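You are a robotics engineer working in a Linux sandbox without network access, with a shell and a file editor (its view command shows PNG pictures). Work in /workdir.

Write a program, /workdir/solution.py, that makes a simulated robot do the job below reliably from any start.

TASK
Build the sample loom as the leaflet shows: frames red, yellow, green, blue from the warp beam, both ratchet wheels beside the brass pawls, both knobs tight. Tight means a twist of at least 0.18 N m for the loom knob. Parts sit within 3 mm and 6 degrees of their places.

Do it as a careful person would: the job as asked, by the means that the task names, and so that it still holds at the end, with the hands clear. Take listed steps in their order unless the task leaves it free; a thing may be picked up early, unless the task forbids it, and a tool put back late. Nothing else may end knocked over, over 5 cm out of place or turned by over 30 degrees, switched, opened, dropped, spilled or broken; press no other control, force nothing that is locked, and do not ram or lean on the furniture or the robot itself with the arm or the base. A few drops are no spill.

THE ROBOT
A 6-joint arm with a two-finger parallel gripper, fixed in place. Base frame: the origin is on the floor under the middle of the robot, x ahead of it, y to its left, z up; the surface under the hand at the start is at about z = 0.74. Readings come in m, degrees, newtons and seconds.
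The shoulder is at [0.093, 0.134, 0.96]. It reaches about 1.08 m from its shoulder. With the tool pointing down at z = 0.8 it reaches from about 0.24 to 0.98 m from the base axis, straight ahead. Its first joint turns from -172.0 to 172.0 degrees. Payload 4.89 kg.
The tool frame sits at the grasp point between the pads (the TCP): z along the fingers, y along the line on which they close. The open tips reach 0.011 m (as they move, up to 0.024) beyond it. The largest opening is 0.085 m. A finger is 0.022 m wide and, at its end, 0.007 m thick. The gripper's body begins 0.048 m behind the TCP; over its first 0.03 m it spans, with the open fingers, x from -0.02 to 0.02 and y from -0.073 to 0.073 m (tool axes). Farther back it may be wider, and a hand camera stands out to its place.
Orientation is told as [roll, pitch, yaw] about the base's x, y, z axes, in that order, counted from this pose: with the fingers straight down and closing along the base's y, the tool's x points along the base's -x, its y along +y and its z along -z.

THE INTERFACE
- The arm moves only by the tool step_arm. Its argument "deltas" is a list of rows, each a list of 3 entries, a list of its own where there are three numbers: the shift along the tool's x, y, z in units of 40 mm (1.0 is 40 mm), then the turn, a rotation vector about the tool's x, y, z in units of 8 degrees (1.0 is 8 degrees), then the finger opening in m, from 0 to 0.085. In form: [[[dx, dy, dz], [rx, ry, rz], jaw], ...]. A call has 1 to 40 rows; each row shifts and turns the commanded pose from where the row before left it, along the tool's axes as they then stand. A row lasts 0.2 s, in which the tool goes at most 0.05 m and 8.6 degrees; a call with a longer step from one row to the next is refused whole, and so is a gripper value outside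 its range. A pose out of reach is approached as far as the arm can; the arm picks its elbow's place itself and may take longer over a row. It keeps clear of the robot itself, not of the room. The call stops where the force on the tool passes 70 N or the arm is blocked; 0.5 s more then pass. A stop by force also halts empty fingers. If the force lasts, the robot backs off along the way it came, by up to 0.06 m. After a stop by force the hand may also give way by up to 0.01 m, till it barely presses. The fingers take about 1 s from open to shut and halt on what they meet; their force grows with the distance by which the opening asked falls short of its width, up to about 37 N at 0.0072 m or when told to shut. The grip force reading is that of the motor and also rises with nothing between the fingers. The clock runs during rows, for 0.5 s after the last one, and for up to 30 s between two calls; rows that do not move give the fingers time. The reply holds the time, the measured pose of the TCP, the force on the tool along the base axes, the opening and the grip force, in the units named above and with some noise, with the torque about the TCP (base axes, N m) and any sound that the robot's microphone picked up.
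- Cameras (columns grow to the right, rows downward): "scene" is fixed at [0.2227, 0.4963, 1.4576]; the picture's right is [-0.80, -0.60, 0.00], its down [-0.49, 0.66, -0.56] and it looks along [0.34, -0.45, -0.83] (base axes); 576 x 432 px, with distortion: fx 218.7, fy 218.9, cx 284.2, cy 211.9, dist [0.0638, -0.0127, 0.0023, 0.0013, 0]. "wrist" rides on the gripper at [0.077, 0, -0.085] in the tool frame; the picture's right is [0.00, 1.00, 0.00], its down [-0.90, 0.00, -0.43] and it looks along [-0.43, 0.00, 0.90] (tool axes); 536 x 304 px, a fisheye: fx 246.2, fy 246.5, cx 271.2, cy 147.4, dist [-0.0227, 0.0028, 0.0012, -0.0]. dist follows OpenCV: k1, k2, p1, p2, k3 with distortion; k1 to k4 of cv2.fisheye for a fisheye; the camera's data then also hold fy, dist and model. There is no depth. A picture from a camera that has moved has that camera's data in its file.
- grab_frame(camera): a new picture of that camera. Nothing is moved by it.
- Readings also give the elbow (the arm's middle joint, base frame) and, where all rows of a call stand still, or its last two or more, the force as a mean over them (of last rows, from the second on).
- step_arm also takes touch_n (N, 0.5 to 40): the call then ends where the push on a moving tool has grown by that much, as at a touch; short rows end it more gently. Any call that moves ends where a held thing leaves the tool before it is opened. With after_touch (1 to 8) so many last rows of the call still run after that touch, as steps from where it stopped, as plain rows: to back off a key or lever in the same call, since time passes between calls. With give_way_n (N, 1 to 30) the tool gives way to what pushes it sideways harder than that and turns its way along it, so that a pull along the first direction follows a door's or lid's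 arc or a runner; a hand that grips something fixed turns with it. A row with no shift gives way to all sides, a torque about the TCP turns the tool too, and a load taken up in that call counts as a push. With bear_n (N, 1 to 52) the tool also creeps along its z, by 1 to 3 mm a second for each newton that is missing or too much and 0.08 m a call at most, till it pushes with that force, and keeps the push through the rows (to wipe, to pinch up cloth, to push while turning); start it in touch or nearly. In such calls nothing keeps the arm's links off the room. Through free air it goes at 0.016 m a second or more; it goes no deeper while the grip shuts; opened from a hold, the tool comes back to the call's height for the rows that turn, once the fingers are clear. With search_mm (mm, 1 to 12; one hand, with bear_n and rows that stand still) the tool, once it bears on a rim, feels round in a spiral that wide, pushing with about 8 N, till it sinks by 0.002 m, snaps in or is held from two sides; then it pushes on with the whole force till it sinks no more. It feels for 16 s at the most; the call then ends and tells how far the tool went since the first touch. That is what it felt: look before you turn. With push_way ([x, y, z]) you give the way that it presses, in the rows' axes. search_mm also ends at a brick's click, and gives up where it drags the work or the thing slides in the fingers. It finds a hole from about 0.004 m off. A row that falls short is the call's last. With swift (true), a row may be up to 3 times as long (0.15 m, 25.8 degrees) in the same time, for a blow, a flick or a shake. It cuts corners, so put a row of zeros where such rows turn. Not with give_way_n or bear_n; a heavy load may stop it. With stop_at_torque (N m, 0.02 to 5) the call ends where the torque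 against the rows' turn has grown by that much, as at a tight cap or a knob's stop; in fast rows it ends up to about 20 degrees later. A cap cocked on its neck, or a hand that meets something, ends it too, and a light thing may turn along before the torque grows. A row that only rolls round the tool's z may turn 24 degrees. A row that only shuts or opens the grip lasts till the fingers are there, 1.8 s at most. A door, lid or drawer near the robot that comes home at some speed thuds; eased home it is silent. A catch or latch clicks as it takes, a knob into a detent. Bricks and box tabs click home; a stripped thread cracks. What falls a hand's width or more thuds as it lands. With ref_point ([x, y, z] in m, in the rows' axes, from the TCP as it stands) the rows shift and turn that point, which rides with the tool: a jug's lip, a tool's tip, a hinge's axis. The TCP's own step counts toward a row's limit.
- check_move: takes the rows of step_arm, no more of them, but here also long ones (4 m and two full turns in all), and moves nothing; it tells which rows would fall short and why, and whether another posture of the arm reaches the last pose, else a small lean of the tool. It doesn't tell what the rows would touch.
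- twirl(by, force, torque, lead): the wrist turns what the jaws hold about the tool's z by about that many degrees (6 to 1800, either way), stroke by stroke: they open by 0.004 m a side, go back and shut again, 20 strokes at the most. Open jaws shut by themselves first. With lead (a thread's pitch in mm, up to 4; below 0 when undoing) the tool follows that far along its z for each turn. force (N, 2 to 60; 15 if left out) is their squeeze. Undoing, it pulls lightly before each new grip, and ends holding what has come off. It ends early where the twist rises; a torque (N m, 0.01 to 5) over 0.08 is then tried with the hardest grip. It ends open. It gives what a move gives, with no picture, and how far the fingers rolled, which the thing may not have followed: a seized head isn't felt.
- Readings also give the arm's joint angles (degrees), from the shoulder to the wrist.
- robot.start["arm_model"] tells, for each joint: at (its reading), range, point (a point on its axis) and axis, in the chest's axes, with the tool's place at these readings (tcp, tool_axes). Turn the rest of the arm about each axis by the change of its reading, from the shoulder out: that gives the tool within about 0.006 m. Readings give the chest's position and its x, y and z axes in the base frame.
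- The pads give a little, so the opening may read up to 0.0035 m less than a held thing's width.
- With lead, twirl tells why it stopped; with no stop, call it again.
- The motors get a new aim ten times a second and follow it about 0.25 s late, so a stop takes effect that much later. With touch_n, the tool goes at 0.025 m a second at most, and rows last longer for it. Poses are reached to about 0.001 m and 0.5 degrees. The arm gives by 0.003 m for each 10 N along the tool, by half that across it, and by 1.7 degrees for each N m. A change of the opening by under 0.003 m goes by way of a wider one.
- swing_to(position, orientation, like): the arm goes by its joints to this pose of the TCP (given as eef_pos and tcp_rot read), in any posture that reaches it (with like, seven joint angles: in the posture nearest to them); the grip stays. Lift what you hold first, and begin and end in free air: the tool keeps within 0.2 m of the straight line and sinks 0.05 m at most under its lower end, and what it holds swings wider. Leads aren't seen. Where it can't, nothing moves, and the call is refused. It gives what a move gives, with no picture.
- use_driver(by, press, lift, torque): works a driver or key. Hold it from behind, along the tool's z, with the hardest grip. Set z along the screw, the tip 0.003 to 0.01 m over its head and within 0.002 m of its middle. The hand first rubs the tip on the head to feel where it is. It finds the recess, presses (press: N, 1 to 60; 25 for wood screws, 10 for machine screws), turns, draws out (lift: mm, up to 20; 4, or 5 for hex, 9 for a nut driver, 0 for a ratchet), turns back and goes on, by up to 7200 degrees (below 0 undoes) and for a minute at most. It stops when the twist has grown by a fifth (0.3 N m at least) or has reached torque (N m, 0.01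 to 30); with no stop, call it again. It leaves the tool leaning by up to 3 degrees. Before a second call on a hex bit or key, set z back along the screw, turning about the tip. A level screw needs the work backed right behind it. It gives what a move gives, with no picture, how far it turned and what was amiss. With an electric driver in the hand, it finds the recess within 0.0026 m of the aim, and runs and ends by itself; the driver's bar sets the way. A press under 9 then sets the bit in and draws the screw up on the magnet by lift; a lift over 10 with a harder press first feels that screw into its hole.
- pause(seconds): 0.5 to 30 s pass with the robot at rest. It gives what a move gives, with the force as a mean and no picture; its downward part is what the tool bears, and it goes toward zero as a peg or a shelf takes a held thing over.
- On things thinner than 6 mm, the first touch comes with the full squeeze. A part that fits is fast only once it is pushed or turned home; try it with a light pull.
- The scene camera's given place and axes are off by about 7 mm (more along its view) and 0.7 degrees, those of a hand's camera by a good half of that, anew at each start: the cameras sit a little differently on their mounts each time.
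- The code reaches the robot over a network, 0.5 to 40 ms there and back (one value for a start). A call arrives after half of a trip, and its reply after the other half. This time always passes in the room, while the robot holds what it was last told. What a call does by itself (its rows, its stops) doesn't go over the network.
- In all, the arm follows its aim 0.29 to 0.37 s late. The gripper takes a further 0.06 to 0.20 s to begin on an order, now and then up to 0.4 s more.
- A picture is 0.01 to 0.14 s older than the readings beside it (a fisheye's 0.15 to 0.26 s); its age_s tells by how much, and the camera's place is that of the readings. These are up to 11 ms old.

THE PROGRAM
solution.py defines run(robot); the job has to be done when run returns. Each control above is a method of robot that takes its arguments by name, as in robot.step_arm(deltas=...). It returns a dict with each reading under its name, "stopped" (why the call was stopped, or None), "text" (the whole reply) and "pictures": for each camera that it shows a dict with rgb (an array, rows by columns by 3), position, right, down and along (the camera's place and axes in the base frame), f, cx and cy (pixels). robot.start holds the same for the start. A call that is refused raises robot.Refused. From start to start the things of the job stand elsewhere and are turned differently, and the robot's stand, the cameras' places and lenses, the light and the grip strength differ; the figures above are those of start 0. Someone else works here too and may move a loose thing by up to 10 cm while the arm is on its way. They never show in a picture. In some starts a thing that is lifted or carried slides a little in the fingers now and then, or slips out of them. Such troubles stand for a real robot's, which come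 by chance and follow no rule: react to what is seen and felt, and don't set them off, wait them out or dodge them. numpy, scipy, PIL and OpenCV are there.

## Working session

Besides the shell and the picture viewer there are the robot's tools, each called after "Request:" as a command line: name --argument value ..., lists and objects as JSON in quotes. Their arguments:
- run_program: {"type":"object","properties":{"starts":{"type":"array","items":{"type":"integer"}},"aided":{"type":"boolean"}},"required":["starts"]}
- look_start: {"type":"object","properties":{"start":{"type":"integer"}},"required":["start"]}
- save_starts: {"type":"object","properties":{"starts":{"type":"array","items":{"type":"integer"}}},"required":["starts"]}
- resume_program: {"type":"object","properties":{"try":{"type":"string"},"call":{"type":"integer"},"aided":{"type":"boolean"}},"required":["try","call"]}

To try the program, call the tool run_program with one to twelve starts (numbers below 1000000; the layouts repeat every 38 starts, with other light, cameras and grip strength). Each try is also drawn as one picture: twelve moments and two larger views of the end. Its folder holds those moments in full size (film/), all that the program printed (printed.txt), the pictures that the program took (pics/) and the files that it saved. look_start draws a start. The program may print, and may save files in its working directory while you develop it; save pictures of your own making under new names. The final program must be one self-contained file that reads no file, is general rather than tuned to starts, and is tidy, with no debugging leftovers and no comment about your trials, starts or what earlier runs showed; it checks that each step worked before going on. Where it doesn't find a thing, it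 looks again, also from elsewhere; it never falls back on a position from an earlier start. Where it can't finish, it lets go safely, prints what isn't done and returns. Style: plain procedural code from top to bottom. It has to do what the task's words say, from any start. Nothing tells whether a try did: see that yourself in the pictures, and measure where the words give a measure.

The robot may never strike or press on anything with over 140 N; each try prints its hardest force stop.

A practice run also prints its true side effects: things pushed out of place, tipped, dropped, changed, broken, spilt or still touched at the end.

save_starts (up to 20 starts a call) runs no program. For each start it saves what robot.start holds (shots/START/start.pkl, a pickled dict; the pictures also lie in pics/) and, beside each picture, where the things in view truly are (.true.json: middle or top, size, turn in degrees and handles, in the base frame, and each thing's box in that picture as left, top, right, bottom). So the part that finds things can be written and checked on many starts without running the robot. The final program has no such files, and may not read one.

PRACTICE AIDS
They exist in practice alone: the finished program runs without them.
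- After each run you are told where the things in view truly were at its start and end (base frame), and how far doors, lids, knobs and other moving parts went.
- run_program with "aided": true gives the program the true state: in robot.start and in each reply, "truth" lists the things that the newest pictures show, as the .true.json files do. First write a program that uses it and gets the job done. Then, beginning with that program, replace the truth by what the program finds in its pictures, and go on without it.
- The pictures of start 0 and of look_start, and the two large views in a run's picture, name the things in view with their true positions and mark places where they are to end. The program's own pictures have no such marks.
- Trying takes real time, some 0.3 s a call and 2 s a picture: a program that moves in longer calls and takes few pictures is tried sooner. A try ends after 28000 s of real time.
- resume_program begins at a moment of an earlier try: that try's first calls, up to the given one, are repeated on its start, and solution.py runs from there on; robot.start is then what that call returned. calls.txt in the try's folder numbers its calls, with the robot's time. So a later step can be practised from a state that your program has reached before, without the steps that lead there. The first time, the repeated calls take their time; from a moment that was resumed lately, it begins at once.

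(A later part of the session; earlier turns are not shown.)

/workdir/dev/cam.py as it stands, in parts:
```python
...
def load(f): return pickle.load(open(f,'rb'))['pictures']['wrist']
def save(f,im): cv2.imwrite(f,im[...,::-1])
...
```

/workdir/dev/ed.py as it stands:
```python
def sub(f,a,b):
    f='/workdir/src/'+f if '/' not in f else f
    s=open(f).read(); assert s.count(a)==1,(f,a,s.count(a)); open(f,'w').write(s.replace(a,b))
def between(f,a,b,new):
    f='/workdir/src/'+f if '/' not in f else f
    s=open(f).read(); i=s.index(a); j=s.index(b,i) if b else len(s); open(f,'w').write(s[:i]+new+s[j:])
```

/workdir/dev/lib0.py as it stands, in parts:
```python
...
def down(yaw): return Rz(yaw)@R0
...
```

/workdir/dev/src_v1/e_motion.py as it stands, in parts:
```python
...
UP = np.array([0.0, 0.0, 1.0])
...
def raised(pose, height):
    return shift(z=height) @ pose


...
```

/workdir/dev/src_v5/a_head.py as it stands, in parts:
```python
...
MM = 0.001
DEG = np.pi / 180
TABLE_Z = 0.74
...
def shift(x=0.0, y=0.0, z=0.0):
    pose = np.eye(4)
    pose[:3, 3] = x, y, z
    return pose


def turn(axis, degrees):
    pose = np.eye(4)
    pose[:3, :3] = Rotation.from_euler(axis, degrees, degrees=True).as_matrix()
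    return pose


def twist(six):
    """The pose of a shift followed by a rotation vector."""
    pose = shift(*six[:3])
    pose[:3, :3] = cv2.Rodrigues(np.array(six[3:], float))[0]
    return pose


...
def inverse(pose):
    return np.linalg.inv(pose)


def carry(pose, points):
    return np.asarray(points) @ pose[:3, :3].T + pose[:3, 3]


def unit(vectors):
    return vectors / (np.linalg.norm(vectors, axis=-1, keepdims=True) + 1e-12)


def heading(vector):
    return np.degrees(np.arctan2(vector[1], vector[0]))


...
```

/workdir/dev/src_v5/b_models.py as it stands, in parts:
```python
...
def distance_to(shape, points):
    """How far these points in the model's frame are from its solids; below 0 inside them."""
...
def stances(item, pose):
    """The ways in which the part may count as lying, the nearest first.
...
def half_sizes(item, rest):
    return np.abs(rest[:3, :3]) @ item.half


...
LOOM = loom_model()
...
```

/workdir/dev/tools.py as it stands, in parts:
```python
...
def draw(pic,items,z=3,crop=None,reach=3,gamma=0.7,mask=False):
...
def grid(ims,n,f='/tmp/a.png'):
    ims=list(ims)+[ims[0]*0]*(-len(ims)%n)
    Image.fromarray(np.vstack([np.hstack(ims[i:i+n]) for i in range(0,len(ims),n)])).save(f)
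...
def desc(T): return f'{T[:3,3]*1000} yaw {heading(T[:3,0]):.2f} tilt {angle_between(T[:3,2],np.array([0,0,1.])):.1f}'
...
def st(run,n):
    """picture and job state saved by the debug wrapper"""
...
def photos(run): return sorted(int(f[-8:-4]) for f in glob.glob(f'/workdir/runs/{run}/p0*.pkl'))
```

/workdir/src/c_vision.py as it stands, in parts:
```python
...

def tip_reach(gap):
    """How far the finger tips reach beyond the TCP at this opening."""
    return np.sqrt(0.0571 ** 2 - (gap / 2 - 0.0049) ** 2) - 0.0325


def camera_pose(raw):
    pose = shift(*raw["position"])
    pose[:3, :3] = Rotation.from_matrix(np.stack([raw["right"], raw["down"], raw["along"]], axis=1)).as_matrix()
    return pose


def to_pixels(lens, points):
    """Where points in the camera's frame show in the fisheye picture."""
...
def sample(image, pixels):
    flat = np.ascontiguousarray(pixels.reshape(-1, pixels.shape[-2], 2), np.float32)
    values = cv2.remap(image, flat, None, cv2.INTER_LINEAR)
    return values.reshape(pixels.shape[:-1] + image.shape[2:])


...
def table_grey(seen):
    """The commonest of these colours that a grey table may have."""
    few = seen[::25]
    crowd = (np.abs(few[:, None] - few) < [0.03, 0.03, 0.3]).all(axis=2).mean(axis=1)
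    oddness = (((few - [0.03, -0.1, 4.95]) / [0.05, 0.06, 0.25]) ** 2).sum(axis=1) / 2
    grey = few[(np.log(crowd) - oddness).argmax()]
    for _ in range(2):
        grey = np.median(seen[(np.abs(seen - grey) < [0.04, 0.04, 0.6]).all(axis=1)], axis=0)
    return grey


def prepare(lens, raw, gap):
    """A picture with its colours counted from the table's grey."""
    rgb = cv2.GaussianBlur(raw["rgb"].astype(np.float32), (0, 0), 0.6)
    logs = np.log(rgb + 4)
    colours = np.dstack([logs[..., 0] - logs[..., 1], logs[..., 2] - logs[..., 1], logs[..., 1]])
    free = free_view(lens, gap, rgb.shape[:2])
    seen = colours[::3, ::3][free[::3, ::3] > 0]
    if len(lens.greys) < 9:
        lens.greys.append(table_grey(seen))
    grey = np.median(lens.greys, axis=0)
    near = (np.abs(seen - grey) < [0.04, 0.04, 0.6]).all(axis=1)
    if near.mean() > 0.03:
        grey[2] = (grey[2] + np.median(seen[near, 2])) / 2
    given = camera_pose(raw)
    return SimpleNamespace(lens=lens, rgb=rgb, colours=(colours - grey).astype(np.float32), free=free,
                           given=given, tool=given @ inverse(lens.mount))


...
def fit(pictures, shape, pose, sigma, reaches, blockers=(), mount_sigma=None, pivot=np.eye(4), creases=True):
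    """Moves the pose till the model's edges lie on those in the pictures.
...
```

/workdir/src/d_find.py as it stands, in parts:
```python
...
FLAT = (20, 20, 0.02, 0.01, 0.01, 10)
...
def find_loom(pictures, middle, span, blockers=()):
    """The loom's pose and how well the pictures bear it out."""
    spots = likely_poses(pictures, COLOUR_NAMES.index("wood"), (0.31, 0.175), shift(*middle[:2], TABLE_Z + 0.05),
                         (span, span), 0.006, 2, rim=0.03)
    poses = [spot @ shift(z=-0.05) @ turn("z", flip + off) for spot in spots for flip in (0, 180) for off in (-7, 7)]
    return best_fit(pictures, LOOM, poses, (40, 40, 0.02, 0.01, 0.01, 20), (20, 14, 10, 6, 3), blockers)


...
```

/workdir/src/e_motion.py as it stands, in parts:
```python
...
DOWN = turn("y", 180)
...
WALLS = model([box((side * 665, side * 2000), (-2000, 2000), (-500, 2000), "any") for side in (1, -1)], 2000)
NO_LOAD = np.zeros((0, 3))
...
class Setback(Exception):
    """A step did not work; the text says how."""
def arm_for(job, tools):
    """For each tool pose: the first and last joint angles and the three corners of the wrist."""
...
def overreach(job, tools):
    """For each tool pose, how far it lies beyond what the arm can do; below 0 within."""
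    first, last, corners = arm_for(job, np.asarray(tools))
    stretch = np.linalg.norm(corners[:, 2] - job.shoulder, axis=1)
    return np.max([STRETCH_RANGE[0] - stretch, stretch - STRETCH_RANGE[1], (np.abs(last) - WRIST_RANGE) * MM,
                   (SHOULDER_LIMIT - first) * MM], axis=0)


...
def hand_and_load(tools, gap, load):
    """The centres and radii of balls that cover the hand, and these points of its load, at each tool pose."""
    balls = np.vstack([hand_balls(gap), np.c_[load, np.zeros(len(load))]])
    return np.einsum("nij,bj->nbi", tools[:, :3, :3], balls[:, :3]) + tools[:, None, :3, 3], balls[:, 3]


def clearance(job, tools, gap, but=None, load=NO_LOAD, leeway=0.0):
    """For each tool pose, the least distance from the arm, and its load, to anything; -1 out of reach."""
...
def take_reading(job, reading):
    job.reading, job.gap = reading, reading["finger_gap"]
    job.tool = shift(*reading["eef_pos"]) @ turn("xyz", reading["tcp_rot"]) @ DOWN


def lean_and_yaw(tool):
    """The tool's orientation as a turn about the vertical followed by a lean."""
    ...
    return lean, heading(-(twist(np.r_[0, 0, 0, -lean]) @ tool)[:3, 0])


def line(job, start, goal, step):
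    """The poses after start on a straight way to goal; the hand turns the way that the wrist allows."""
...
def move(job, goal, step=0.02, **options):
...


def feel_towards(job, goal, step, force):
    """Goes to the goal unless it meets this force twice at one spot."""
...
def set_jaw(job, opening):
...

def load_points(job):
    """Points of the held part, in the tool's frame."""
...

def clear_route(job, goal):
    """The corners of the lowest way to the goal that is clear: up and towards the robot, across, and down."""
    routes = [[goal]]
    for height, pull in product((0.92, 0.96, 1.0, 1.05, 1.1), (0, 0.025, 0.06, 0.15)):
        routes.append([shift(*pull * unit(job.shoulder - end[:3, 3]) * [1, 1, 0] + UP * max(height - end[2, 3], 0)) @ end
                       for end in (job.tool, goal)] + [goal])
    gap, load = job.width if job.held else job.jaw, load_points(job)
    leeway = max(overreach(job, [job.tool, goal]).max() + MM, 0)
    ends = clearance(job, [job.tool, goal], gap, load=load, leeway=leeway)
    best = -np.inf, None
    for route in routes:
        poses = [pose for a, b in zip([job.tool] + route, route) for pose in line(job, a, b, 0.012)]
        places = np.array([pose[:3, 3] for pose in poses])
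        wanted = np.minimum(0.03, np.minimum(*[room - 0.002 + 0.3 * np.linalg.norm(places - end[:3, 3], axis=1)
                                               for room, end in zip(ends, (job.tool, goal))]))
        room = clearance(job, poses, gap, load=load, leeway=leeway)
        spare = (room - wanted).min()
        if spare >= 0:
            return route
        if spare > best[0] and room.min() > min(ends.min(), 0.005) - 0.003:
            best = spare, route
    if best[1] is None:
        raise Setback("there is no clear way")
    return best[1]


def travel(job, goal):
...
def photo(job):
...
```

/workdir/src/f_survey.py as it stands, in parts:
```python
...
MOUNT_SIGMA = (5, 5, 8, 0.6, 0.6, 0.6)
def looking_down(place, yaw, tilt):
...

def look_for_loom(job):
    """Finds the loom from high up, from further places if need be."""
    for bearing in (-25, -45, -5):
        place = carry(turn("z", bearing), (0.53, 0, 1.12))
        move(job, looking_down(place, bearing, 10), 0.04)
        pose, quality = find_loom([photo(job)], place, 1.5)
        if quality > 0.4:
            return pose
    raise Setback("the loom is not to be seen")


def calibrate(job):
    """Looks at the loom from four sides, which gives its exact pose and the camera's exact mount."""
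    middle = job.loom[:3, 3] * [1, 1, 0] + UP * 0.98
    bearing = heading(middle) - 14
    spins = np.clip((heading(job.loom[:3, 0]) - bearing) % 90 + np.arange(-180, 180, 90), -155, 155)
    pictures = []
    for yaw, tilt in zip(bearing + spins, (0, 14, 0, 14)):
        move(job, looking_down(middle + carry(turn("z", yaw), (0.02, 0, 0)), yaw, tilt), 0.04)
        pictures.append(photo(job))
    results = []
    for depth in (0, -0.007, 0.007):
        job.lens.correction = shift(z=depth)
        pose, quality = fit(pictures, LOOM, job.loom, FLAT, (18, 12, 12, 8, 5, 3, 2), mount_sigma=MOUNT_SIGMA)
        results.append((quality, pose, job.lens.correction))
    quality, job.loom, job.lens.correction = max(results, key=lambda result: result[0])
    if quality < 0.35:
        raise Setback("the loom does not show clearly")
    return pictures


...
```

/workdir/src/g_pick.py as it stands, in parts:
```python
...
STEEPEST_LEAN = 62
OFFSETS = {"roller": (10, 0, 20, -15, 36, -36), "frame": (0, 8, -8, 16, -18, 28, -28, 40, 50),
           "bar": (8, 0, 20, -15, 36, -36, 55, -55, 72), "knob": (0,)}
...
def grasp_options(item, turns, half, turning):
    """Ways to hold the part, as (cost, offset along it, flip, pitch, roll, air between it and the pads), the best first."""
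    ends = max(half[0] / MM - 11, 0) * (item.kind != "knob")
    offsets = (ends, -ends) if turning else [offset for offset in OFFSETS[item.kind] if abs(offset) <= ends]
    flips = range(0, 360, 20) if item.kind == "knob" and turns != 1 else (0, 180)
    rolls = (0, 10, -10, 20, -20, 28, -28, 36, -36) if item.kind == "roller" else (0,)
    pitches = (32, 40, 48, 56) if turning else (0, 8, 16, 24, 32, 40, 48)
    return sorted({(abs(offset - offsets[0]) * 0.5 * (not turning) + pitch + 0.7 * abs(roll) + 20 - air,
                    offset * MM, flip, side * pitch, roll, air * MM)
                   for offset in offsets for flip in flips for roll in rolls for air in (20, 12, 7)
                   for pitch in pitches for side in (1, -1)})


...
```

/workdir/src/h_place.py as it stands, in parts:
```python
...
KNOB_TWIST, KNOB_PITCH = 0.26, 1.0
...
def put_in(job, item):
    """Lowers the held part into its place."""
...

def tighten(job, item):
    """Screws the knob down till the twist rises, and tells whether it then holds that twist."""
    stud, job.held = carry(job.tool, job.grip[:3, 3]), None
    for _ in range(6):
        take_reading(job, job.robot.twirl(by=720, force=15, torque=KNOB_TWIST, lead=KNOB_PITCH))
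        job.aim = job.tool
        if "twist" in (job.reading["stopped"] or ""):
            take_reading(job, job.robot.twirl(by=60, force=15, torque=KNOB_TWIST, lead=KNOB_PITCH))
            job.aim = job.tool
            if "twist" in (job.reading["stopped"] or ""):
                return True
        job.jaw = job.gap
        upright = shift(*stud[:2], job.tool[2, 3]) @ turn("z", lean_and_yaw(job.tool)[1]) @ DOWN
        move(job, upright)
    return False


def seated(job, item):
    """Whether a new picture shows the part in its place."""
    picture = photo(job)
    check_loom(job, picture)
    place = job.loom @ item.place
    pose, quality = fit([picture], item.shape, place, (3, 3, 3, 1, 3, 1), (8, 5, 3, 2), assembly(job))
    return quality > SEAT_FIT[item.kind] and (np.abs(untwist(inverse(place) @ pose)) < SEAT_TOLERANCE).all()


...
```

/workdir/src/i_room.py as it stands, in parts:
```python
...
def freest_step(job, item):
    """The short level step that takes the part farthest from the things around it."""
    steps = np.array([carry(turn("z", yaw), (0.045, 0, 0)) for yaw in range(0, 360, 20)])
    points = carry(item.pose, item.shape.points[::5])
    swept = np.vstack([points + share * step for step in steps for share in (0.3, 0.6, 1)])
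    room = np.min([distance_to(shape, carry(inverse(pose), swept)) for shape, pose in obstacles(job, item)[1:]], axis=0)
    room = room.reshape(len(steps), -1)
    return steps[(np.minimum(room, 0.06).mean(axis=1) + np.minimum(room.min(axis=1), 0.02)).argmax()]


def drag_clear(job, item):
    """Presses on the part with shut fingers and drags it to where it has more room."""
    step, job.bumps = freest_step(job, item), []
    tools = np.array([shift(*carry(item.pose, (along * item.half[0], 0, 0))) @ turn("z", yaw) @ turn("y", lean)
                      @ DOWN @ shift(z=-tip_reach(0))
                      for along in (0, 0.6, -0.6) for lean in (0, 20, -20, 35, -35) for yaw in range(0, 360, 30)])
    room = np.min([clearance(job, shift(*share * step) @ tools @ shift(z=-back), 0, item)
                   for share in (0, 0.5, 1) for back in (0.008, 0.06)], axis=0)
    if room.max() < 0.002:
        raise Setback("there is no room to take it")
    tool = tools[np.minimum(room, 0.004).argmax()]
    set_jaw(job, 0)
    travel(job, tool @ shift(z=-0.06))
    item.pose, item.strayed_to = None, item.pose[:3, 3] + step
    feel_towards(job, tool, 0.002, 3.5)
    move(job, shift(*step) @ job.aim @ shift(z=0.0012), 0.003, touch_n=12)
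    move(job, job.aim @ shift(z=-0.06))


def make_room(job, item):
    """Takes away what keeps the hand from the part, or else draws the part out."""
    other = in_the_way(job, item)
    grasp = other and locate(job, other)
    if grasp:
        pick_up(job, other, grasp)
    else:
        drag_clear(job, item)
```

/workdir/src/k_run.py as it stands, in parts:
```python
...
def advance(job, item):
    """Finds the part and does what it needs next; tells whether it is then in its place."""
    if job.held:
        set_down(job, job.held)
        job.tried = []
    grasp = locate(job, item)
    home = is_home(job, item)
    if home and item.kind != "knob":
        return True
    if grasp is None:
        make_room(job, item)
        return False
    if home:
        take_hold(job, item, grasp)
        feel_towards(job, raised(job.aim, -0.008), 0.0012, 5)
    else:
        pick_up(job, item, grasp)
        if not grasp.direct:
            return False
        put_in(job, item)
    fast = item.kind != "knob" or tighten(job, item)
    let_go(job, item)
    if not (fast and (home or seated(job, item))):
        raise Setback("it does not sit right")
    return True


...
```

View /tmp/a.png

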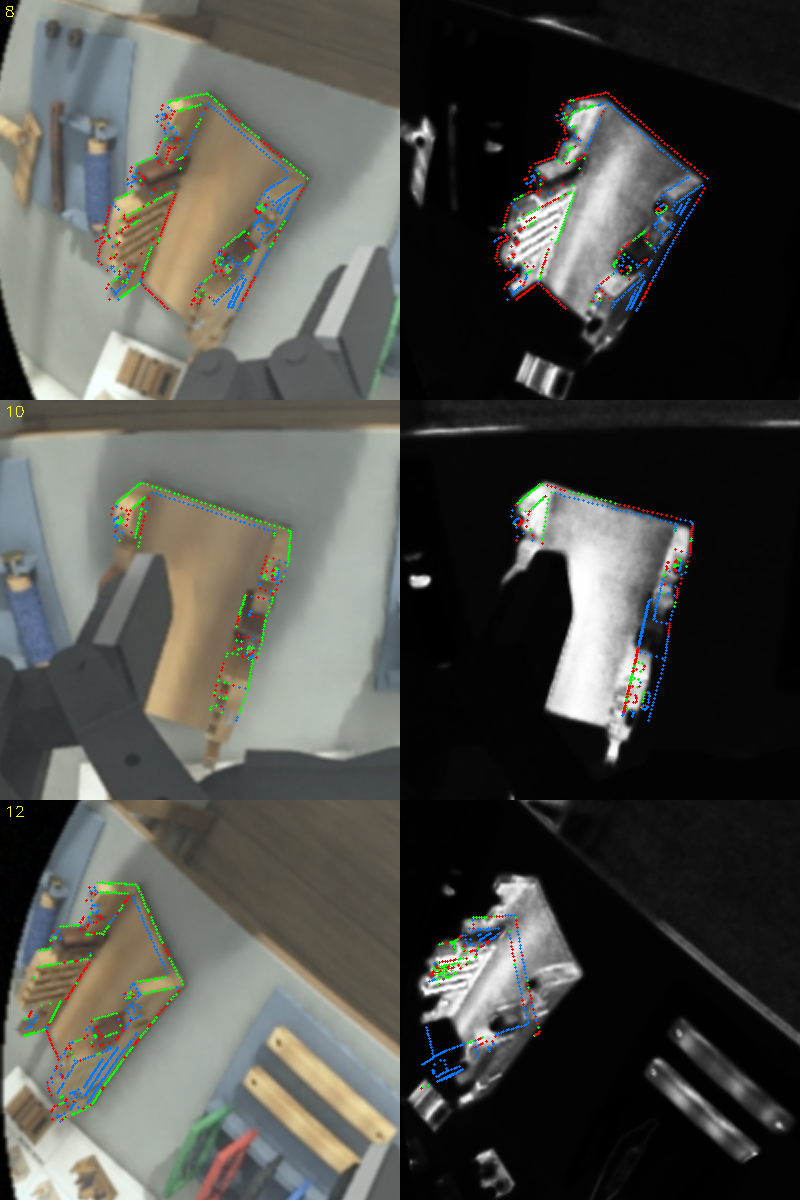

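```bash
cd /workdir; export OMP_NUM_THREADS=1; grep -m3 -A1 'judge 2' <(awk '/locate take-up/,0' runs/023_start57/log.txt) | cut -c1-160; python3 - <<'E'
exec(open('/workdir/dev/tools.py').read())
ims=[draw(st('023_start57',n)[0],[],1) for n in (54,56,65,67)]; grid(ims,2)
p,job=st('023_start57',71); it=job.by['take-up roller']
print('shoulder',job.shoulder,'bench',desc(job.bench),'roller in bench',desc(inverse(job.bench)@it.pose))
turns,frame,rest=stances(it,it.pose)[0]; half=half_sizes(it,rest); width=2*half[1]
rows=[]
for offset in (-51,-36,-15,10,36,51):
  for flip in (0,180):
    for roll in range(-56,57,8):
      for pitch in range(-56,57,8):
        lean=turn('x',roll)@turn('y',pitch); sink=0.011*abs(np.sin(pitch*DEG))
        touch = shift(x=-offset*MM) @ lean @ shift(z=-0.01 * (1 - abs(roll) / 60) + sink / 2)
        tool = frame @ turn("z", flip) @ touch @ DOWN @ shift(z=-tip_reach(width))
        o=overreach(job,[tool])[0]
        if o>0.01: continue
        c=clearance(job,[tool],width+0.007,leeway=1)[0]
        cs=[]
        centres,radii=hand_and_load(tool[None],width+.007,NO_LOAD); cw=arm_for(job,tool[None])[2][0]
        hb=(distance_to(WALLS,carry(inverse(job.bench),centres[0]))-radii).min(); wb=(distance_to(WALLS,carry(inverse(job.bench),cw))-0.075).min()
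        tb=(centres[0][:,2]-radii-TABLE_Z).min()
        rows.append((min(c,-o),offset,flip,roll,pitch,o,hb,wb,tb))
rows.sort(reverse=True)
for r in rows[:25]: print(np.round(np.array(r)*[1000,1,1,1,1,1000,1000,1000,1000],1))
E
```

```text
 judge 2 q 0.71 [   4.2  -918.77  754.23] yaw -55.77 tilt 0.6 truth d [ 1.2  -0.77 -0.77] dyaw 179.2 tilt 130
 judge 2 q 0.55 [   4.48 -918.99  754.42] yaw 123.97 tilt 1.1 truth d [ 1.48 -0.99 -0.58] dyaw -1.0 tilt 130
 judge 1 q 0.80 [   4.13 -919.19  753.54] yaw -55.52 tilt 0.2 truth d [ 1.13 -1.19 -1.46] dyaw 179.5 tilt 130
--
 judge 2 q 0.85 [   4.61 -918.59  753.29] yaw -55.82 tilt 0.5 truth d [ 0.61 -1.59 -0.71] dyaw 179.2 tilt 126
 judge 2 q 0.69 [   4.62 -918.49  753.45] yaw 124.13 tilt 0.8 truth d [ 0.62 -1.49 -0.55] dyaw -0.9 tilt 126
shoulder [0.06 0.   0.96] bench [ 274.32 -283.65  740.  ] yaw -134.85 tilt 0.0 roller in bench [640.47 256.32  13.87] yaw 79.03 tilt 0.7
[  0.7  51.    0.  -24.    0.   -8.9   3.   61.9   0.7]
[  0.7 -51.  180.   24.    0.   -8.9   3.   61.9   0.7]
[  0.6  51.    0.  -24.   -8.   -7.1   5.4  68.6   0.6]
[  0.6 -51.  180.   24.    8.   -7.1   5.4  68.6   0.6]
[  0.4  51.    0.  -24.    8.  -10.6   0.7  51.6   0.4]
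[  0.4 -51.  180.   24.   -8.  -10.6   0.7  51.6   0.4]
[  0.4  36.    0.  -24.   -8.   -7.8   2.5  65.6   0.4]
[  0.4 -36.  180.   24.    8.   -7.8   2.5  65.6   0.4]
[  0.4  51.    0.  -24.  -16.   -5.    7.1  72.7   0.4]
[  0.4 -51.  180.   24.   16.   -5.    7.1  72.7   0.4]
[  0.2  36.    0.  -24.  -16.   -5.8   4.3  69.9   0.2]
[  0.2 -36.  180.   24.   16.   -5.8   4.3  69.9   0.2]
[  0.2  36.    0.  -24.    0.   -9.6   0.2  57.1   0.5]
[  0.2 -36.  180.   24.    0.   -9.6   0.2  57.1   0.5]
[  0.1  51.    0.  -24.  -24.   -2.7   8.2  74.6   0.1]
[  0.1 -51.  180.   24.   24.   -2.7   8.2  74.6   0.1]
[ -0.1 -15.  180.   24.   16.   -6.9   0.3  64.9  -0.1]
[ -0.1  36.    0.  -24.  -24.   -3.6   5.4  71.8  -0.1]
[ -0.1 -36.  180.   24.   24.   -3.6   5.4  71.8  -0.1]
[ -0.3 -51.  180.   24.   32.   -0.3   8.1  74.2  -0.3]
[ -0.3  51.    0.  -24.  -32.   -0.3   8.1  74.2  -0.3]
[ -0.4 -15.  180.   24.   24.   -4.8   1.4  67.8  -0.4]
[ -0.5  10.    0.  -24.  -24.   -5.1   0.4  66.8  -0.5]
[ -0.5 -36.  180.   24.   32.   -1.3   5.3  71.4  -0.5]
[ -0.5  36.    0.  -24.  -32.   -1.3   5.3  71.4  -0.5]
```

View /tmp/a.png

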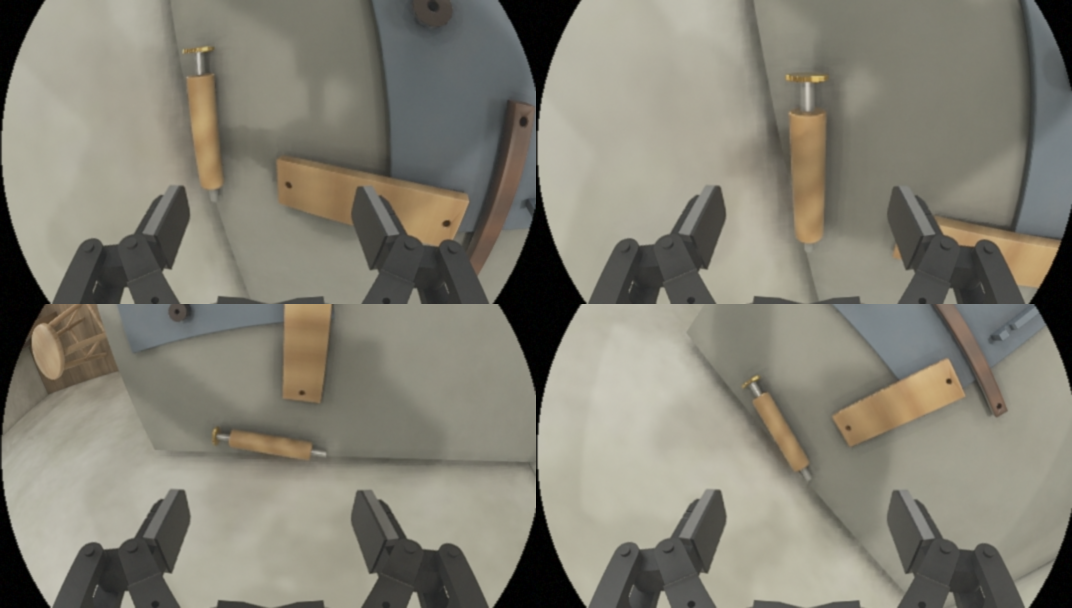

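```bash
cd /workdir; cat > /tmp/e4.py <<'E'
exec(open('/workdir/dev/ed.py').read())
# grey from what lies within reach at the table's height
sub('c_vision.py','''    seen = colours[::3, ::3][free[::3, ::3] > 0]
    if len(lens.greys) < 9:
        lens.greys.append(table_grey(seen))
''','''    given, seen = camera_pose(raw), colours[::3, ::3][free[::3, ::3] > 0]
    if len(lens.greys) < 9:
        pixels = to_pixels(lens, carry(inverse(given), WORK_AREA))
        lens.greys.append(table_grey(sample(colours, pixels)[sample(free, pixels) > 0.99]))
''')
sub('c_vision.py','''    given = camera_pose(raw)
    return SimpleNamespace(lens''','''    return SimpleNamespace(lens''')
sub('c_vision.py','    few = seen[::25]\n','    few = seen[::len(seen) // 500 + 1]\n')
sub('c_vision.py','def tip_reach(','''WORK_AREA = np.array([[(distance * np.cos(bearing), distance * np.sin(bearing), TABLE_Z)
                       for distance in np.arange(0.5, 0.9, 0.008)] for bearing in np.arange(-100, 40, 0.7) * DEG])


def tip_reach(''')
between('f_survey.py','def look_for_loom(','def calibrate(','''def look_for_loom(job):
    """Finds the loom from high up, from further places if need be."""
    pictures = []
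    for bearing in (-25, -45, -5):
        place = carry(turn("z", bearing), (0.53, 0, 1.12))
        move(job, looking_down(place, bearing, 10), 0.04)
        pictures.append(photo(job))
        pose, quality = find_loom(pictures, place, 1.5)
        if quality > 0.4:
            break
    if quality < 0.25:
        raise Setback("the loom is not to be seen")
    return pose


''')
sub('f_survey.py','''    for depth in (0, -0.007, 0.007):
        job.lens.correction = shift(z=depth)
        pose, quality = fit(pictures, LOOM, job.loom, FLAT, (18, 12, 12, 8, 5, 3, 2), mount_sigma=MOUNT_SIGMA)
''','''    for flip, depth in product((0, 180), (0, -0.007, 0.007)):
        job.lens.correction = shift(z=depth)
        pose, quality = fit(pictures, LOOM, job.loom @ turn("z", flip), FLAT, (18, 12, 12, 8, 5, 3, 2),
                            mount_sigma=MOUNT_SIGMA)
''')
# grasps of a roller by its ends
sub('g_pick.py','"roller": (10, 0, 20, -15, 36, -36)','"roller": (10, 0, 20, -15, 36, -36, 50, -50)')
sub('g_pick.py','(0, 10, -10, 20, -20, 28, -28, 36, -36) if','(0, 10, -10, 18, -18, 24, -24, 30, -30, 36, -36) if')
sub('g_pick.py','-0.01 * (1 - abs(roll) / 60)','-0.01 * (1 - abs(roll) / 50)')
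# low carry
sub('e_motion.py','''def clear_route(job, goal):
    """The corners of the lowest way to the goal that is clear: up and towards the robot, across, and down."""
    routes = [[goal]]
''','''def low_routes(job, goal):
    """Ways up to the goal that keep a part that could roll away low and well inside the bench's edge at first."""
    if not job.held or job.held.kind not in ("roller", "knob") or goal[2, 3] < job.tool[2, 3] + 0.05:
        return []
    low = raised(job.tool, max(TABLE_Z + 0.06 - carry(job.tool, load_points(job))[:, 2].min(), 0))
    way, routes = line(job, low, goal, 0.012), []
    for share in (0.8, 0.65, 0.5, 0.35, 0.2):
        via = way[int(share * len(way))]
        inward = max(0.2 - carry(inverse(job.bench), via[:3, 3])[1], 0)
        via = shift(*job.bench[:3, 1] * inward + UP * (low - via)[2, 3]) @ via
        routes += [[low, via, raised(via, (top - via)[2, 3]), top, goal] for top in (goal, raised(goal, 0.02))]
    return routes


def clear_route(job, goal):
    """The corners of the lowest way to the goal that is clear: up and towards the robot, across, and down."""
    routes = low_routes(job, goal) + [[goal]]
''')
# knob
between('h_place.py','def tighten(','def seated(','''def twirl(job, degrees):
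    """Turns the knob and tells whether the twist rose to that of a tight one."""
    take_reading(job, job.robot.twirl(by=degrees, force=15, torque=KNOB_TWIST, lead=KNOB_PITCH))
    job.aim, job.jaw = job.tool, job.gap
    return "twist" in (job.reading["stopped"] or "")


def tighten(job, item):
    """Screws the knob down till the twist rises, and tells whether it then holds that twist."""
    start, job.held = carry(job.tool, job.grip[:3, 3]), None
    height, thread = job.tool[2, 3], start[2] - (job.loom @ item.place)[2, 3]
    for turns in (2, 4, 6, 8):
        if twirl(job, 720) and twirl(job, 60):
            return True
        if job.gap < job.width:
            break
        place = shift(*start[:2], height - np.clip(thread, 0, turns * KNOB_PITCH * MM))
        feel_towards(job, place @ turn("z", lean_and_yaw(job.tool)[1]) @ DOWN, 0.004, 5)
    return False


''')
sub('k_run.py','''        feel_towards(job, raised(job.aim, -0.008), 0.0012, 5)
    else:
''','''        if feel_towards(job, raised(job.aim, 0.016), 0.0012, 5):
            put_in(job, item)
    else:
''')
between('i_room.py','def drag_clear(','def make_room(','''def rake_clear(job, item):
    """Reaches behind the part with shut fingers and draws it to where it has more room."""
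    step, job.bumps = freest_step(job, item), []
    marks = carry(item.pose, item.shape.points[::len(item.shape.points) // 24])
    marks[:, 2] = np.maximum(marks[:, 2] - 0.004, TABLE_Z + 0.006)
    leans = [turn("z", heading(step) + yaw) @ turn("xy", lean) @ DOWN @ shift(z=-tip_reach(0))
             for yaw in range(0, 360, 45) for lean in ((0, 0), (25, 0), (-25, 0), (0, 25), (0, -25), (0, 40), (0, -40))]
    tools = np.array([shift(*mark - back * unit(step)) @ lean for mark in marks for back in (0.012, 0.018) for lean in leans])
    room = np.min([clearance(job, tools @ shift(z=-back), 0) for back in (0, 0.02, 0.06)]
                  + [clearance(job, shift(*share * step) @ tools, 0, item) for share in (0.5, 1)], axis=0)
    centres, radii = hand_and_load(shift(*0.4 * step) @ tools, 0, NO_LOAD)
    inside = distance_to(item.shape, carry(inverse(item.pose), centres.reshape(-1, 3))).reshape(len(tools), -1)
    bite = (radii - inside).max(axis=1)
    merit = np.where((room > 0.002) & (bite > 0.003), np.minimum(room, 0.005) + np.minimum(bite, 0.008), -1)
    if merit.max() < 0:
        raise Setback("there is no room to take it")
    tool = tools[(merit - 0.03 * np.linalg.norm(centres[:, -1] - item.pose[:3, 3], axis=1)).argmax()]
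    set_jaw(job, 0)
    travel(job, tool @ shift(z=-0.06))
    item.pose, item.strayed_to = None, item.pose[:3, 3] + step
    if not feel_towards(job, tool, 0.002, 3.5):
        move(job, job.tool @ shift(z=-0.002))
    move(job, shift(*step) @ job.aim, 0.002, touch_n=8)
    move(job, shift(*-0.1 * step) @ job.aim @ shift(z=-0.06))


''')
sub('i_room.py','        drag_clear(job, item)','        rake_clear(job, item)')
sub('i_room.py','(0.045, 0, 0)','(0.05, 0, 0)')
sub('/workdir/build.sh','drag_clear','rake_clear take_hold')
E
python3 /tmp/e4.py; cat > /tmp/t.py <<'E'
exec(open('/workdir/dev/tools.py').read())
import os
for run in sorted(glob.glob('/workdir/runs/02[13]_*')+glob.glob('/workdir/runs/01[789]_*')):
    run=os.path.basename(run); ns=photos(run)
    if len(ns)<5: continue
    fin=np.median(st(run,ns[-1])[1].lens.greys,0); out=[]
    for n in ns[:9]:
        d=pickle.load(open(f'/workdir/runs/{run}/p{n:04d}.pkl','rb')); d['lens'].greys=[]; prepare(d['lens'],d['raw'],d['gap']); out.append(d['lens'].greys[0])
    out=np.array(out); old=st(run,ns[0])[1].lens.greys[0]
    print(run,'final',fin,'old first',old-fin,'new first',out[0]-fin,'new median',np.median(out,0)-fin,'off',(np.abs(out-np.median(out,0))>[.03,.03,.3]).any(1).sum())
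E
export OMP_NUM_THREADS=1; python3 /tmp/t.py
```

```text
017_start0 final [ 0.04 -0.14  4.88] old first [ 0.   -0.   -0.18] new first [ 0.   -0.   -0.17] new median [-0.    0.   -0.05] off 0
017_start14 final [ 0.02 -0.08  4.8 ] old first [-0. -0.  0.] new first [-0.   -0.   -0.05] new median [-0.   -0.   -0.05] off 0
017_start17 final [ 0.08 -0.14  4.81] old first [ 0.   -0.01 -0.07] new first [ 0.   -0.01 -0.07] new median [-0.   -0.   -0.03] off 0
017_start19 final [ 0.06 -0.15  4.78] old first [-0.01  0.   -0.  ] new first [-0.01  0.   -0.03] new median [-0.    0.   -0.01] off 0
017_start41 final [ 0.01 -0.1   5.04] old first [ 0.   -0.   -0.14] new first [-0.   -0.01 -0.2 ] new median [-0.   -0.   -0.09] off 0
017_start5 final [ 0.03 -0.13  4.7 ] old first [-0.   -0.    0.01] new first [-0.01  0.   -0.03] new median [-0.    0.   -0.05] off 0
017_start54 final [-0.06 -0.07  4.98] old first [ 0.11 -0.09 -0.51] new first [ 0.1  -0.09 -0.43] new median [ 0.   -0.   -0.03] off 4
017_start9 final [ 0.08 -0.17  5.03] old first [ 0. -0.  0.] new first [-0.   -0.   -0.02] new median [ 0.   -0.   -0.02] off 0
018_start1 final [ 0.01 -0.09  4.79] old first [0. 0. 0.] new first [ 0. -0.  0.] new median [0.   0.01 0.  ] off 0
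018_start10 final [ 0.03 -0.12  4.67] old first [ 0.   -0.    0.02] new first [ 0.01 -0.01  0.01] new median [ 0.   -0.    0.01] off 0
018_start12 final [ 0.01 -0.06  5.01] old first [-0.   -0.    0.05] new first [-0.   -0.   -0.01] new median [-0.    0.   -0.03] off 0
018_start13 final [ 0.1  -0.13  4.97] old first [-0.   -0.   -0.13] new first [-0.01 -0.   -0.14] new median [-0. -0.  0.] off 0
018_start2 final [ 0.1  -0.14  4.96] old first [ 0.   -0.   -0.04] new first [ 0.   -0.01 -0.09] new median [ 0.   -0.   -0.08] off 0
018_start54 final [-0.06 -0.07  4.98] old first [ 0.11 -0.09 -0.51] new first [ 0.1  -0.09 -0.43] new median [ 0.02 -0.03 -0.34] off 9
018_start6 final [ 0.03 -0.09  4.99] old first [-0.    0.   -0.05] new first [-0.   -0.   -0.07] new median [-0.   -0.   -0.02] off 0
018_start8 final [ 0.02 -0.11  5.24] old first [-0.    0.   -0.03] new first [-0.    0.   -0.05] new median [-0.    0.   -0.02] off 0
019_start1 final [ 0.01 -0.09  4.79] old first [0. 0. 0.] new first [ 0.   -0.    0.01] new median [0.   0.01 0.01] off 0
019_start12 final [ 0.01 -0.06  5.01] old first [-0.   -0.    0.05] new first [-0.   -0.   -0.01] new median [-0.    0.   -0.02] off 0
019_start13 final [ 0.1  -0.13  4.97] old first [-0.   -0.   -0.13] new first [-0.01 -0.   -0.14] new median [-0. -0.  0.] off 0
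019_start17 final [ 0.08 -0.14  4.81] old first [ 0.   -0.01 -0.07] new first [ 0.   -0.01 -0.06] new median [-0.   -0.   -0.03] off 0
019_start2 final [ 0.1  -0.14  4.96] old first [ 0.   -0.   -0.04] new first [ 0.   -0.01 -0.09] new median [ 0.   -0.   -0.07] off 0
019_start6 final [ 0.03 -0.09  4.98] old first [-0.    0.   -0.05] new first [-0.   -0.   -0.06] new median [-0.   -0.   -0.02] off 0
021_start1 final [ 0.01 -0.09  4.79] old first [0. 0. 0.] new first [ 0.   -0.    0.01] new median [0.   0.01 0.01] off 0
021_start11 final [ 0.02 -0.08  5.1 ] old first [-0.    0.   -0.05] new first [ 0.   -0.   -0.08] new median [ 0.   -0.   -0.04] off 0
021_start12 final [ 0.01 -0.06  5.01] old first [-0.   -0.    0.06] new first [-0.   -0.   -0.01] new median [-0.    0.   -0.03] off 0
021_start13 final [ 0.1  -0.13  4.97] old first [-0.   -0.   -0.13] new first [-0.01 -0.   -0.14] new median [-0.    0.    0.01] off 0
021_start14 final [ 0.02 -0.08  4.8 ] old first [-0. -0.  0.] new first [-0.   -0.01 -0.05] new median [-0.   -0.   -0.05] off 0
021_start15 final [ 0.01 -0.08  4.86] old first [-0.   -0.   -0.04] new first [-0.    0.   -0.06] new median [-0.    0.    0.02] off 0
021_start16 final [ 0.04 -0.09  4.91] old first [-0.   -0.    0.07] new first [ 0.   -0.    0.03] new median [ 0.  0. -0.] off 0
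021_start18 final [ 0.06 -0.13  4.85] old first [-0.   -0.    0.02] new first [-0.   -0.   -0.01] new median [-0.    0.   -0.03] off 0
021_start3 final [ 0.01 -0.03  4.83] old first [ 0.   -0.    0.02] new first [-0.   -0.01 -0.01] new median [-0.   -0.01 -0.04] off 0
021_start4 final [ 0.04 -0.1   4.81] old first [ 0.   -0.01 -0.02] new first [ 0.   -0.01 -0.06] new median [ 0.   -0.01 -0.05] off 0
023_start11 final [ 0.02 -0.08  5.14] old first [-0.  -0.  -0.1] new first [ 0.   -0.   -0.12] new median [ 0.   -0.   -0.05] off 0
023_start39 final [ 0.05 -0.12  5.01] old first [ 0.   -0.    0.04] new first [-0.   -0.    0.01] new median [-0.    0.   -0.04] off 0
023_start41 final [ 0.01 -0.1   5.  ] old first [ 0.   -0.01 -0.12] new first [-0.   -0.01 -0.16] new median [-0.   -0.   -0.04] off 0
023_start43 final [-0.02 -0.03  4.96] old first [-0. -0.  0.] new first [-0.   -0.   -0.03] new median [-0.   -0.   -0.02] off 0
023_start47 final [ 0.05 -0.13  5.11] old first [ 0. -0. -0.] new first [-0.   -0.   -0.01] new median [ 0.   -0.    0.01] off 0
023_start48 final [ 0.01 -0.08  5.  ] old first [ 0. -0.  0.] new first [ 0.   -0.   -0.01] new median [ 0.    0.   -0.05] off 0
023_start49 final [ 0.09 -0.15  4.94] old first [ 0.   -0.01 -0.01] new first [ 0.01 -0.01  0.09] new median [ 0.   -0.    0.07] off 0
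023_start54 final [ 0.05 -0.17  4.45] old first [0.   0.   0.02] new first [-0.01  0.    0.1 ] new median [-0.01  0.    0.08] off 3
023_start55 final [ 0.03 -0.14  4.94] old first [-0.  0.  0.] new first [-0.01  0.    0.01] new median [-0.01  0.   -0.04] off 0
023_start57 final [ 0.03 -0.14  4.86] old first [-0.  0.  0.] new first [-0.    0.   -0.01] new median [-0.    0.   -0.01] off 0
```

```bash
cd /workdir; cat > /tmp/t.py <<'E'
exec(open('/workdir/dev/tools.py').read())
import os
rows=[]; seen=set()
for run in sorted(glob.glob('/workdir/runs/01[789]_*')+glob.glob('/workdir/runs/02[13]_*')):
    run=os.path.basename(run); ns=photos(run)
    if len(ns)<5 or run[4:] in seen: continue
    seen.add(run[4:])
    fin=np.median(st(run,ns[-1])[1].lens.greys,0); out=[]
    for n in ns[:3]:
        d=pickle.load(open(f'/workdir/runs/{run}/p{n:04d}.pkl','rb')); lens=d['lens']
        logs=np.log(cv2.GaussianBlur(d['raw']['rgb'].astype(np.float32),(0,0),0.6)+4); col=np.dstack([logs[...,0]-logs[...,1],logs[...,2]-logs[...,1],logs[...,1]])
        h,w=col.shape[:2]; c=np.median(col[h-30:h-4,w//2-120:w//2+120].reshape(-1,3),0)
        out.append(c)
    rows.append(np.r_[fin,out[0]]); print(run,'final',fin,'hand',out[0],'diff',fin-out[0],fin-out[2])
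R=np.array(rows); print(R.mean(0),R.std(0),(R[:,:3]-R[:,3:]).std(0))
E
export OMP_NUM_THREADS=1; python3 /tmp/t.py
```

```text
017_start0 final [ 0.04 -0.14  4.88] hand [ 0.03 -0.13  4.94] diff [ 0.   -0.01 -0.07] [ 0.   -0.01 -0.01]
017_start14 final [ 0.02 -0.08  4.8 ] hand [ 0.05 -0.07  4.75] diff [-0.02 -0.02  0.05] [-0.03 -0.02  0.26]
017_start17 final [ 0.08 -0.14  4.81] hand [ 0.08 -0.1   4.97] diff [ 0.   -0.04 -0.16] [-0.   -0.02 -0.04]
017_start19 final [ 0.06 -0.15  4.78] hand [ 0.05 -0.14  4.9 ] diff [ 0.01 -0.01 -0.12] [-0.   -0.02  0.1 ]
017_start41 final [ 0.01 -0.1   5.04] hand [ 0.01 -0.06  4.87] diff [-0.01 -0.04  0.17] [-0.01 -0.04  0.42]
017_start5 final [ 0.03 -0.13  4.7 ] hand [ 0.03 -0.09  4.81] diff [ 0.   -0.05 -0.11] [ 0.   -0.03  0.22]
017_start54 final [-0.06 -0.07  4.98] hand [-0.06 -0.01  4.32] diff [ 0.   -0.06  0.66] [ 0.   -0.05  1.19]
017_start9 final [ 0.08 -0.17  5.03] hand [ 0.07 -0.16  5.14] diff [ 0.01 -0.01 -0.11] [ 0.   -0.01  0.03]
018_start1 final [ 0.01 -0.09  4.79] hand [ 0.02 -0.08  4.73] diff [-0.01 -0.01  0.06] [-0.02 -0.02  0.03]
018_start10 final [ 0.03 -0.12  4.67] hand [ 0.01 -0.1   4.65] diff [ 0.02 -0.03  0.01] [-0.04  0.02  0.13]
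018_start12 final [ 0.01 -0.06  5.01] hand [ 0.   -0.06  5.17] diff [ 0.   -0.   -0.16] [-0.05  0.06  0.99]
018_start13 final [ 0.1  -0.13  4.97] hand [ 0.1  -0.1   4.96] diff [-0.   -0.03  0.01] [ 0.01 -0.05  0.31]
018_start2 final [ 0.1  -0.14  4.96] hand [ 0.1  -0.14  5.03] diff [ 0.   -0.01 -0.06] [-0.01 -0.02  0.19]
018_start6 final [ 0.03 -0.09  4.99] hand [ 0.04 -0.06  5.03] diff [-0.01 -0.03 -0.04] [-0.01 -0.01  0.07]
018_start8 final [ 0.02 -0.11  5.24] hand [ 0.02 -0.1   5.28] diff [ 0.   -0.01 -0.03] [ 0.   -0.03 -0.25]
021_start11 final [ 0.02 -0.08  5.1 ] hand [ 0.02 -0.07  5.12] diff [ 0.   -0.01 -0.03] [-0.01 -0.01  0.1 ]
021_start15 final [ 0.01 -0.08  4.86] hand [ 0.01 -0.08  5.08] diff [ 0.    0.   -0.22] [ 0.09 -0.15  0.2 ]
021_start16 final [ 0.04 -0.09  4.91] hand [ 0.04 -0.08  4.93] diff [ 0.   -0.01 -0.02] [-0.01 -0.01  0.12]
021_start18 final [ 0.06 -0.13  4.85] hand [ 0.06 -0.09  4.48] diff [ 0.   -0.04  0.37] [ 0.01 -0.06  0.75]
021_start3 final [ 0.01 -0.03  4.83] hand [ 0.03 -0.02  4.94] diff [-0.02 -0.01 -0.11] [-0.03 -0.01  0.21]
021_start4 final [ 0.04 -0.1   4.81] hand [0.02 0.02 4.17] diff [ 0.02 -0.12  0.64] [ 0.02 -0.12  0.66]
023_start39 final [ 0.05 -0.12  5.01] hand [ 0.05 -0.12  5.11] diff [ 0.  -0.  -0.1] [ 0.03 -0.1   0.36]
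023_start43 final [-0.02 -0.03  4.96] hand [-0.02 -0.02  5.14] diff [-0.   -0.01 -0.18] [-0.    0.    0.07]
023_start47 final [ 0.05 -0.13  5.11] hand [ 0.05 -0.09  5.09] diff [ 0.01 -0.03  0.02] [-0.   -0.01  0.04]
023_start48 final [ 0.01 -0.08  5.  ] hand [ 0.01 -0.07  5.06] diff [ 0.01 -0.01 -0.05] [-0.02 -0.01  0.25]
023_start49 final [ 0.09 -0.15  4.94] hand [ 0.08 -0.11  4.87] diff [ 0.01 -0.04  0.08] [ 0.   -0.03  0.27]
023_start55 final [ 0.03 -0.14  4.94] hand [ 0.02 -0.09  5.14] diff [ 0.01 -0.05 -0.19] [-0.01 -0.03  0.09]
023_start57 final [ 0.03 -0.14  4.86] hand [ 0.02 -0.14  4.95] diff [ 0.01 -0.   -0.09] [ 0.   -0.02  0.05]
[ 0.04 -0.11  4.92  0.03 -0.08  4.91] [0.03 0.04 0.13 0.03 0.04 0.25] [0.01 0.03 0.21]
```

```bash
cd /workdir; python3 - <<'E'
s=open('/tmp/t.py').read()
s=s.replace("c=np.median(col[h-30:h-4,w//2-120:w//2+120].reshape(-1,3),0)","""pts=[(x,side*(d['gap']/2+y),z) for side in (1,-1) for x in (0.0,0.005,0.01) for y in np.linspace(0.006,0.018,4) for z in np.linspace(-0.035,-0.018,4)]
        px=to_pixels(lens,carry(inverse(lens.mount),pts)); c=np.median(sample(col.astype(np.float32),px),0); im=d['raw']['rgb'].copy(); [cv2.circle(im,tuple(q.round().astype(int).tolist()),1,(255,0,0)) for q in px]; Image.fromarray(im).save('/tmp/a.png')""")
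s=s.replace("print(run,'final'","(0) and print(run,'final'")+"\nprint((R[:,:3]-R[:,3:]).round(2).T)"
open('/tmp/t2.py','w').write(s)
E
export OMP_NUM_THREADS=1; python3 /tmp/t2.py
```

```text
[ 0.04 -0.11  4.92  0.03 -0.04  4.14] [0.03 0.04 0.13 0.03 0.03 0.24] [0.01 0.02 0.28]
[[ 0.02 -0.02  0.02  0.    0.01  0.01  0.    0.01  0.    0.    0.    0.01  0.01 -0.01 -0.02 -0.    0.01  0.    0.01 -0.01  0.03  0.   -0.    0.02  0.02  0.03
   0.    0.03]
 [-0.09 -0.05 -0.09 -0.08 -0.09 -0.08 -0.08 -0.06 -0.06 -0.06 -0.05 -0.07 -0.07 -0.06 -0.03 -0.05 -0.07 -0.08 -0.07 -0.04 -0.12 -0.06 -0.06 -0.08 -0.09 -0.1
  -0.06 -0.09]
 [ 0.58  0.83  0.82  0.48  1.24  0.49  0.76  0.76  0.27  0.45  0.44  1.07  1.18  0.94  1.25  0.81  0.84  0.92  0.88  0.94  0.9   0.79  0.25  1.23  0.52  0.87
   0.46  0.87]]
```

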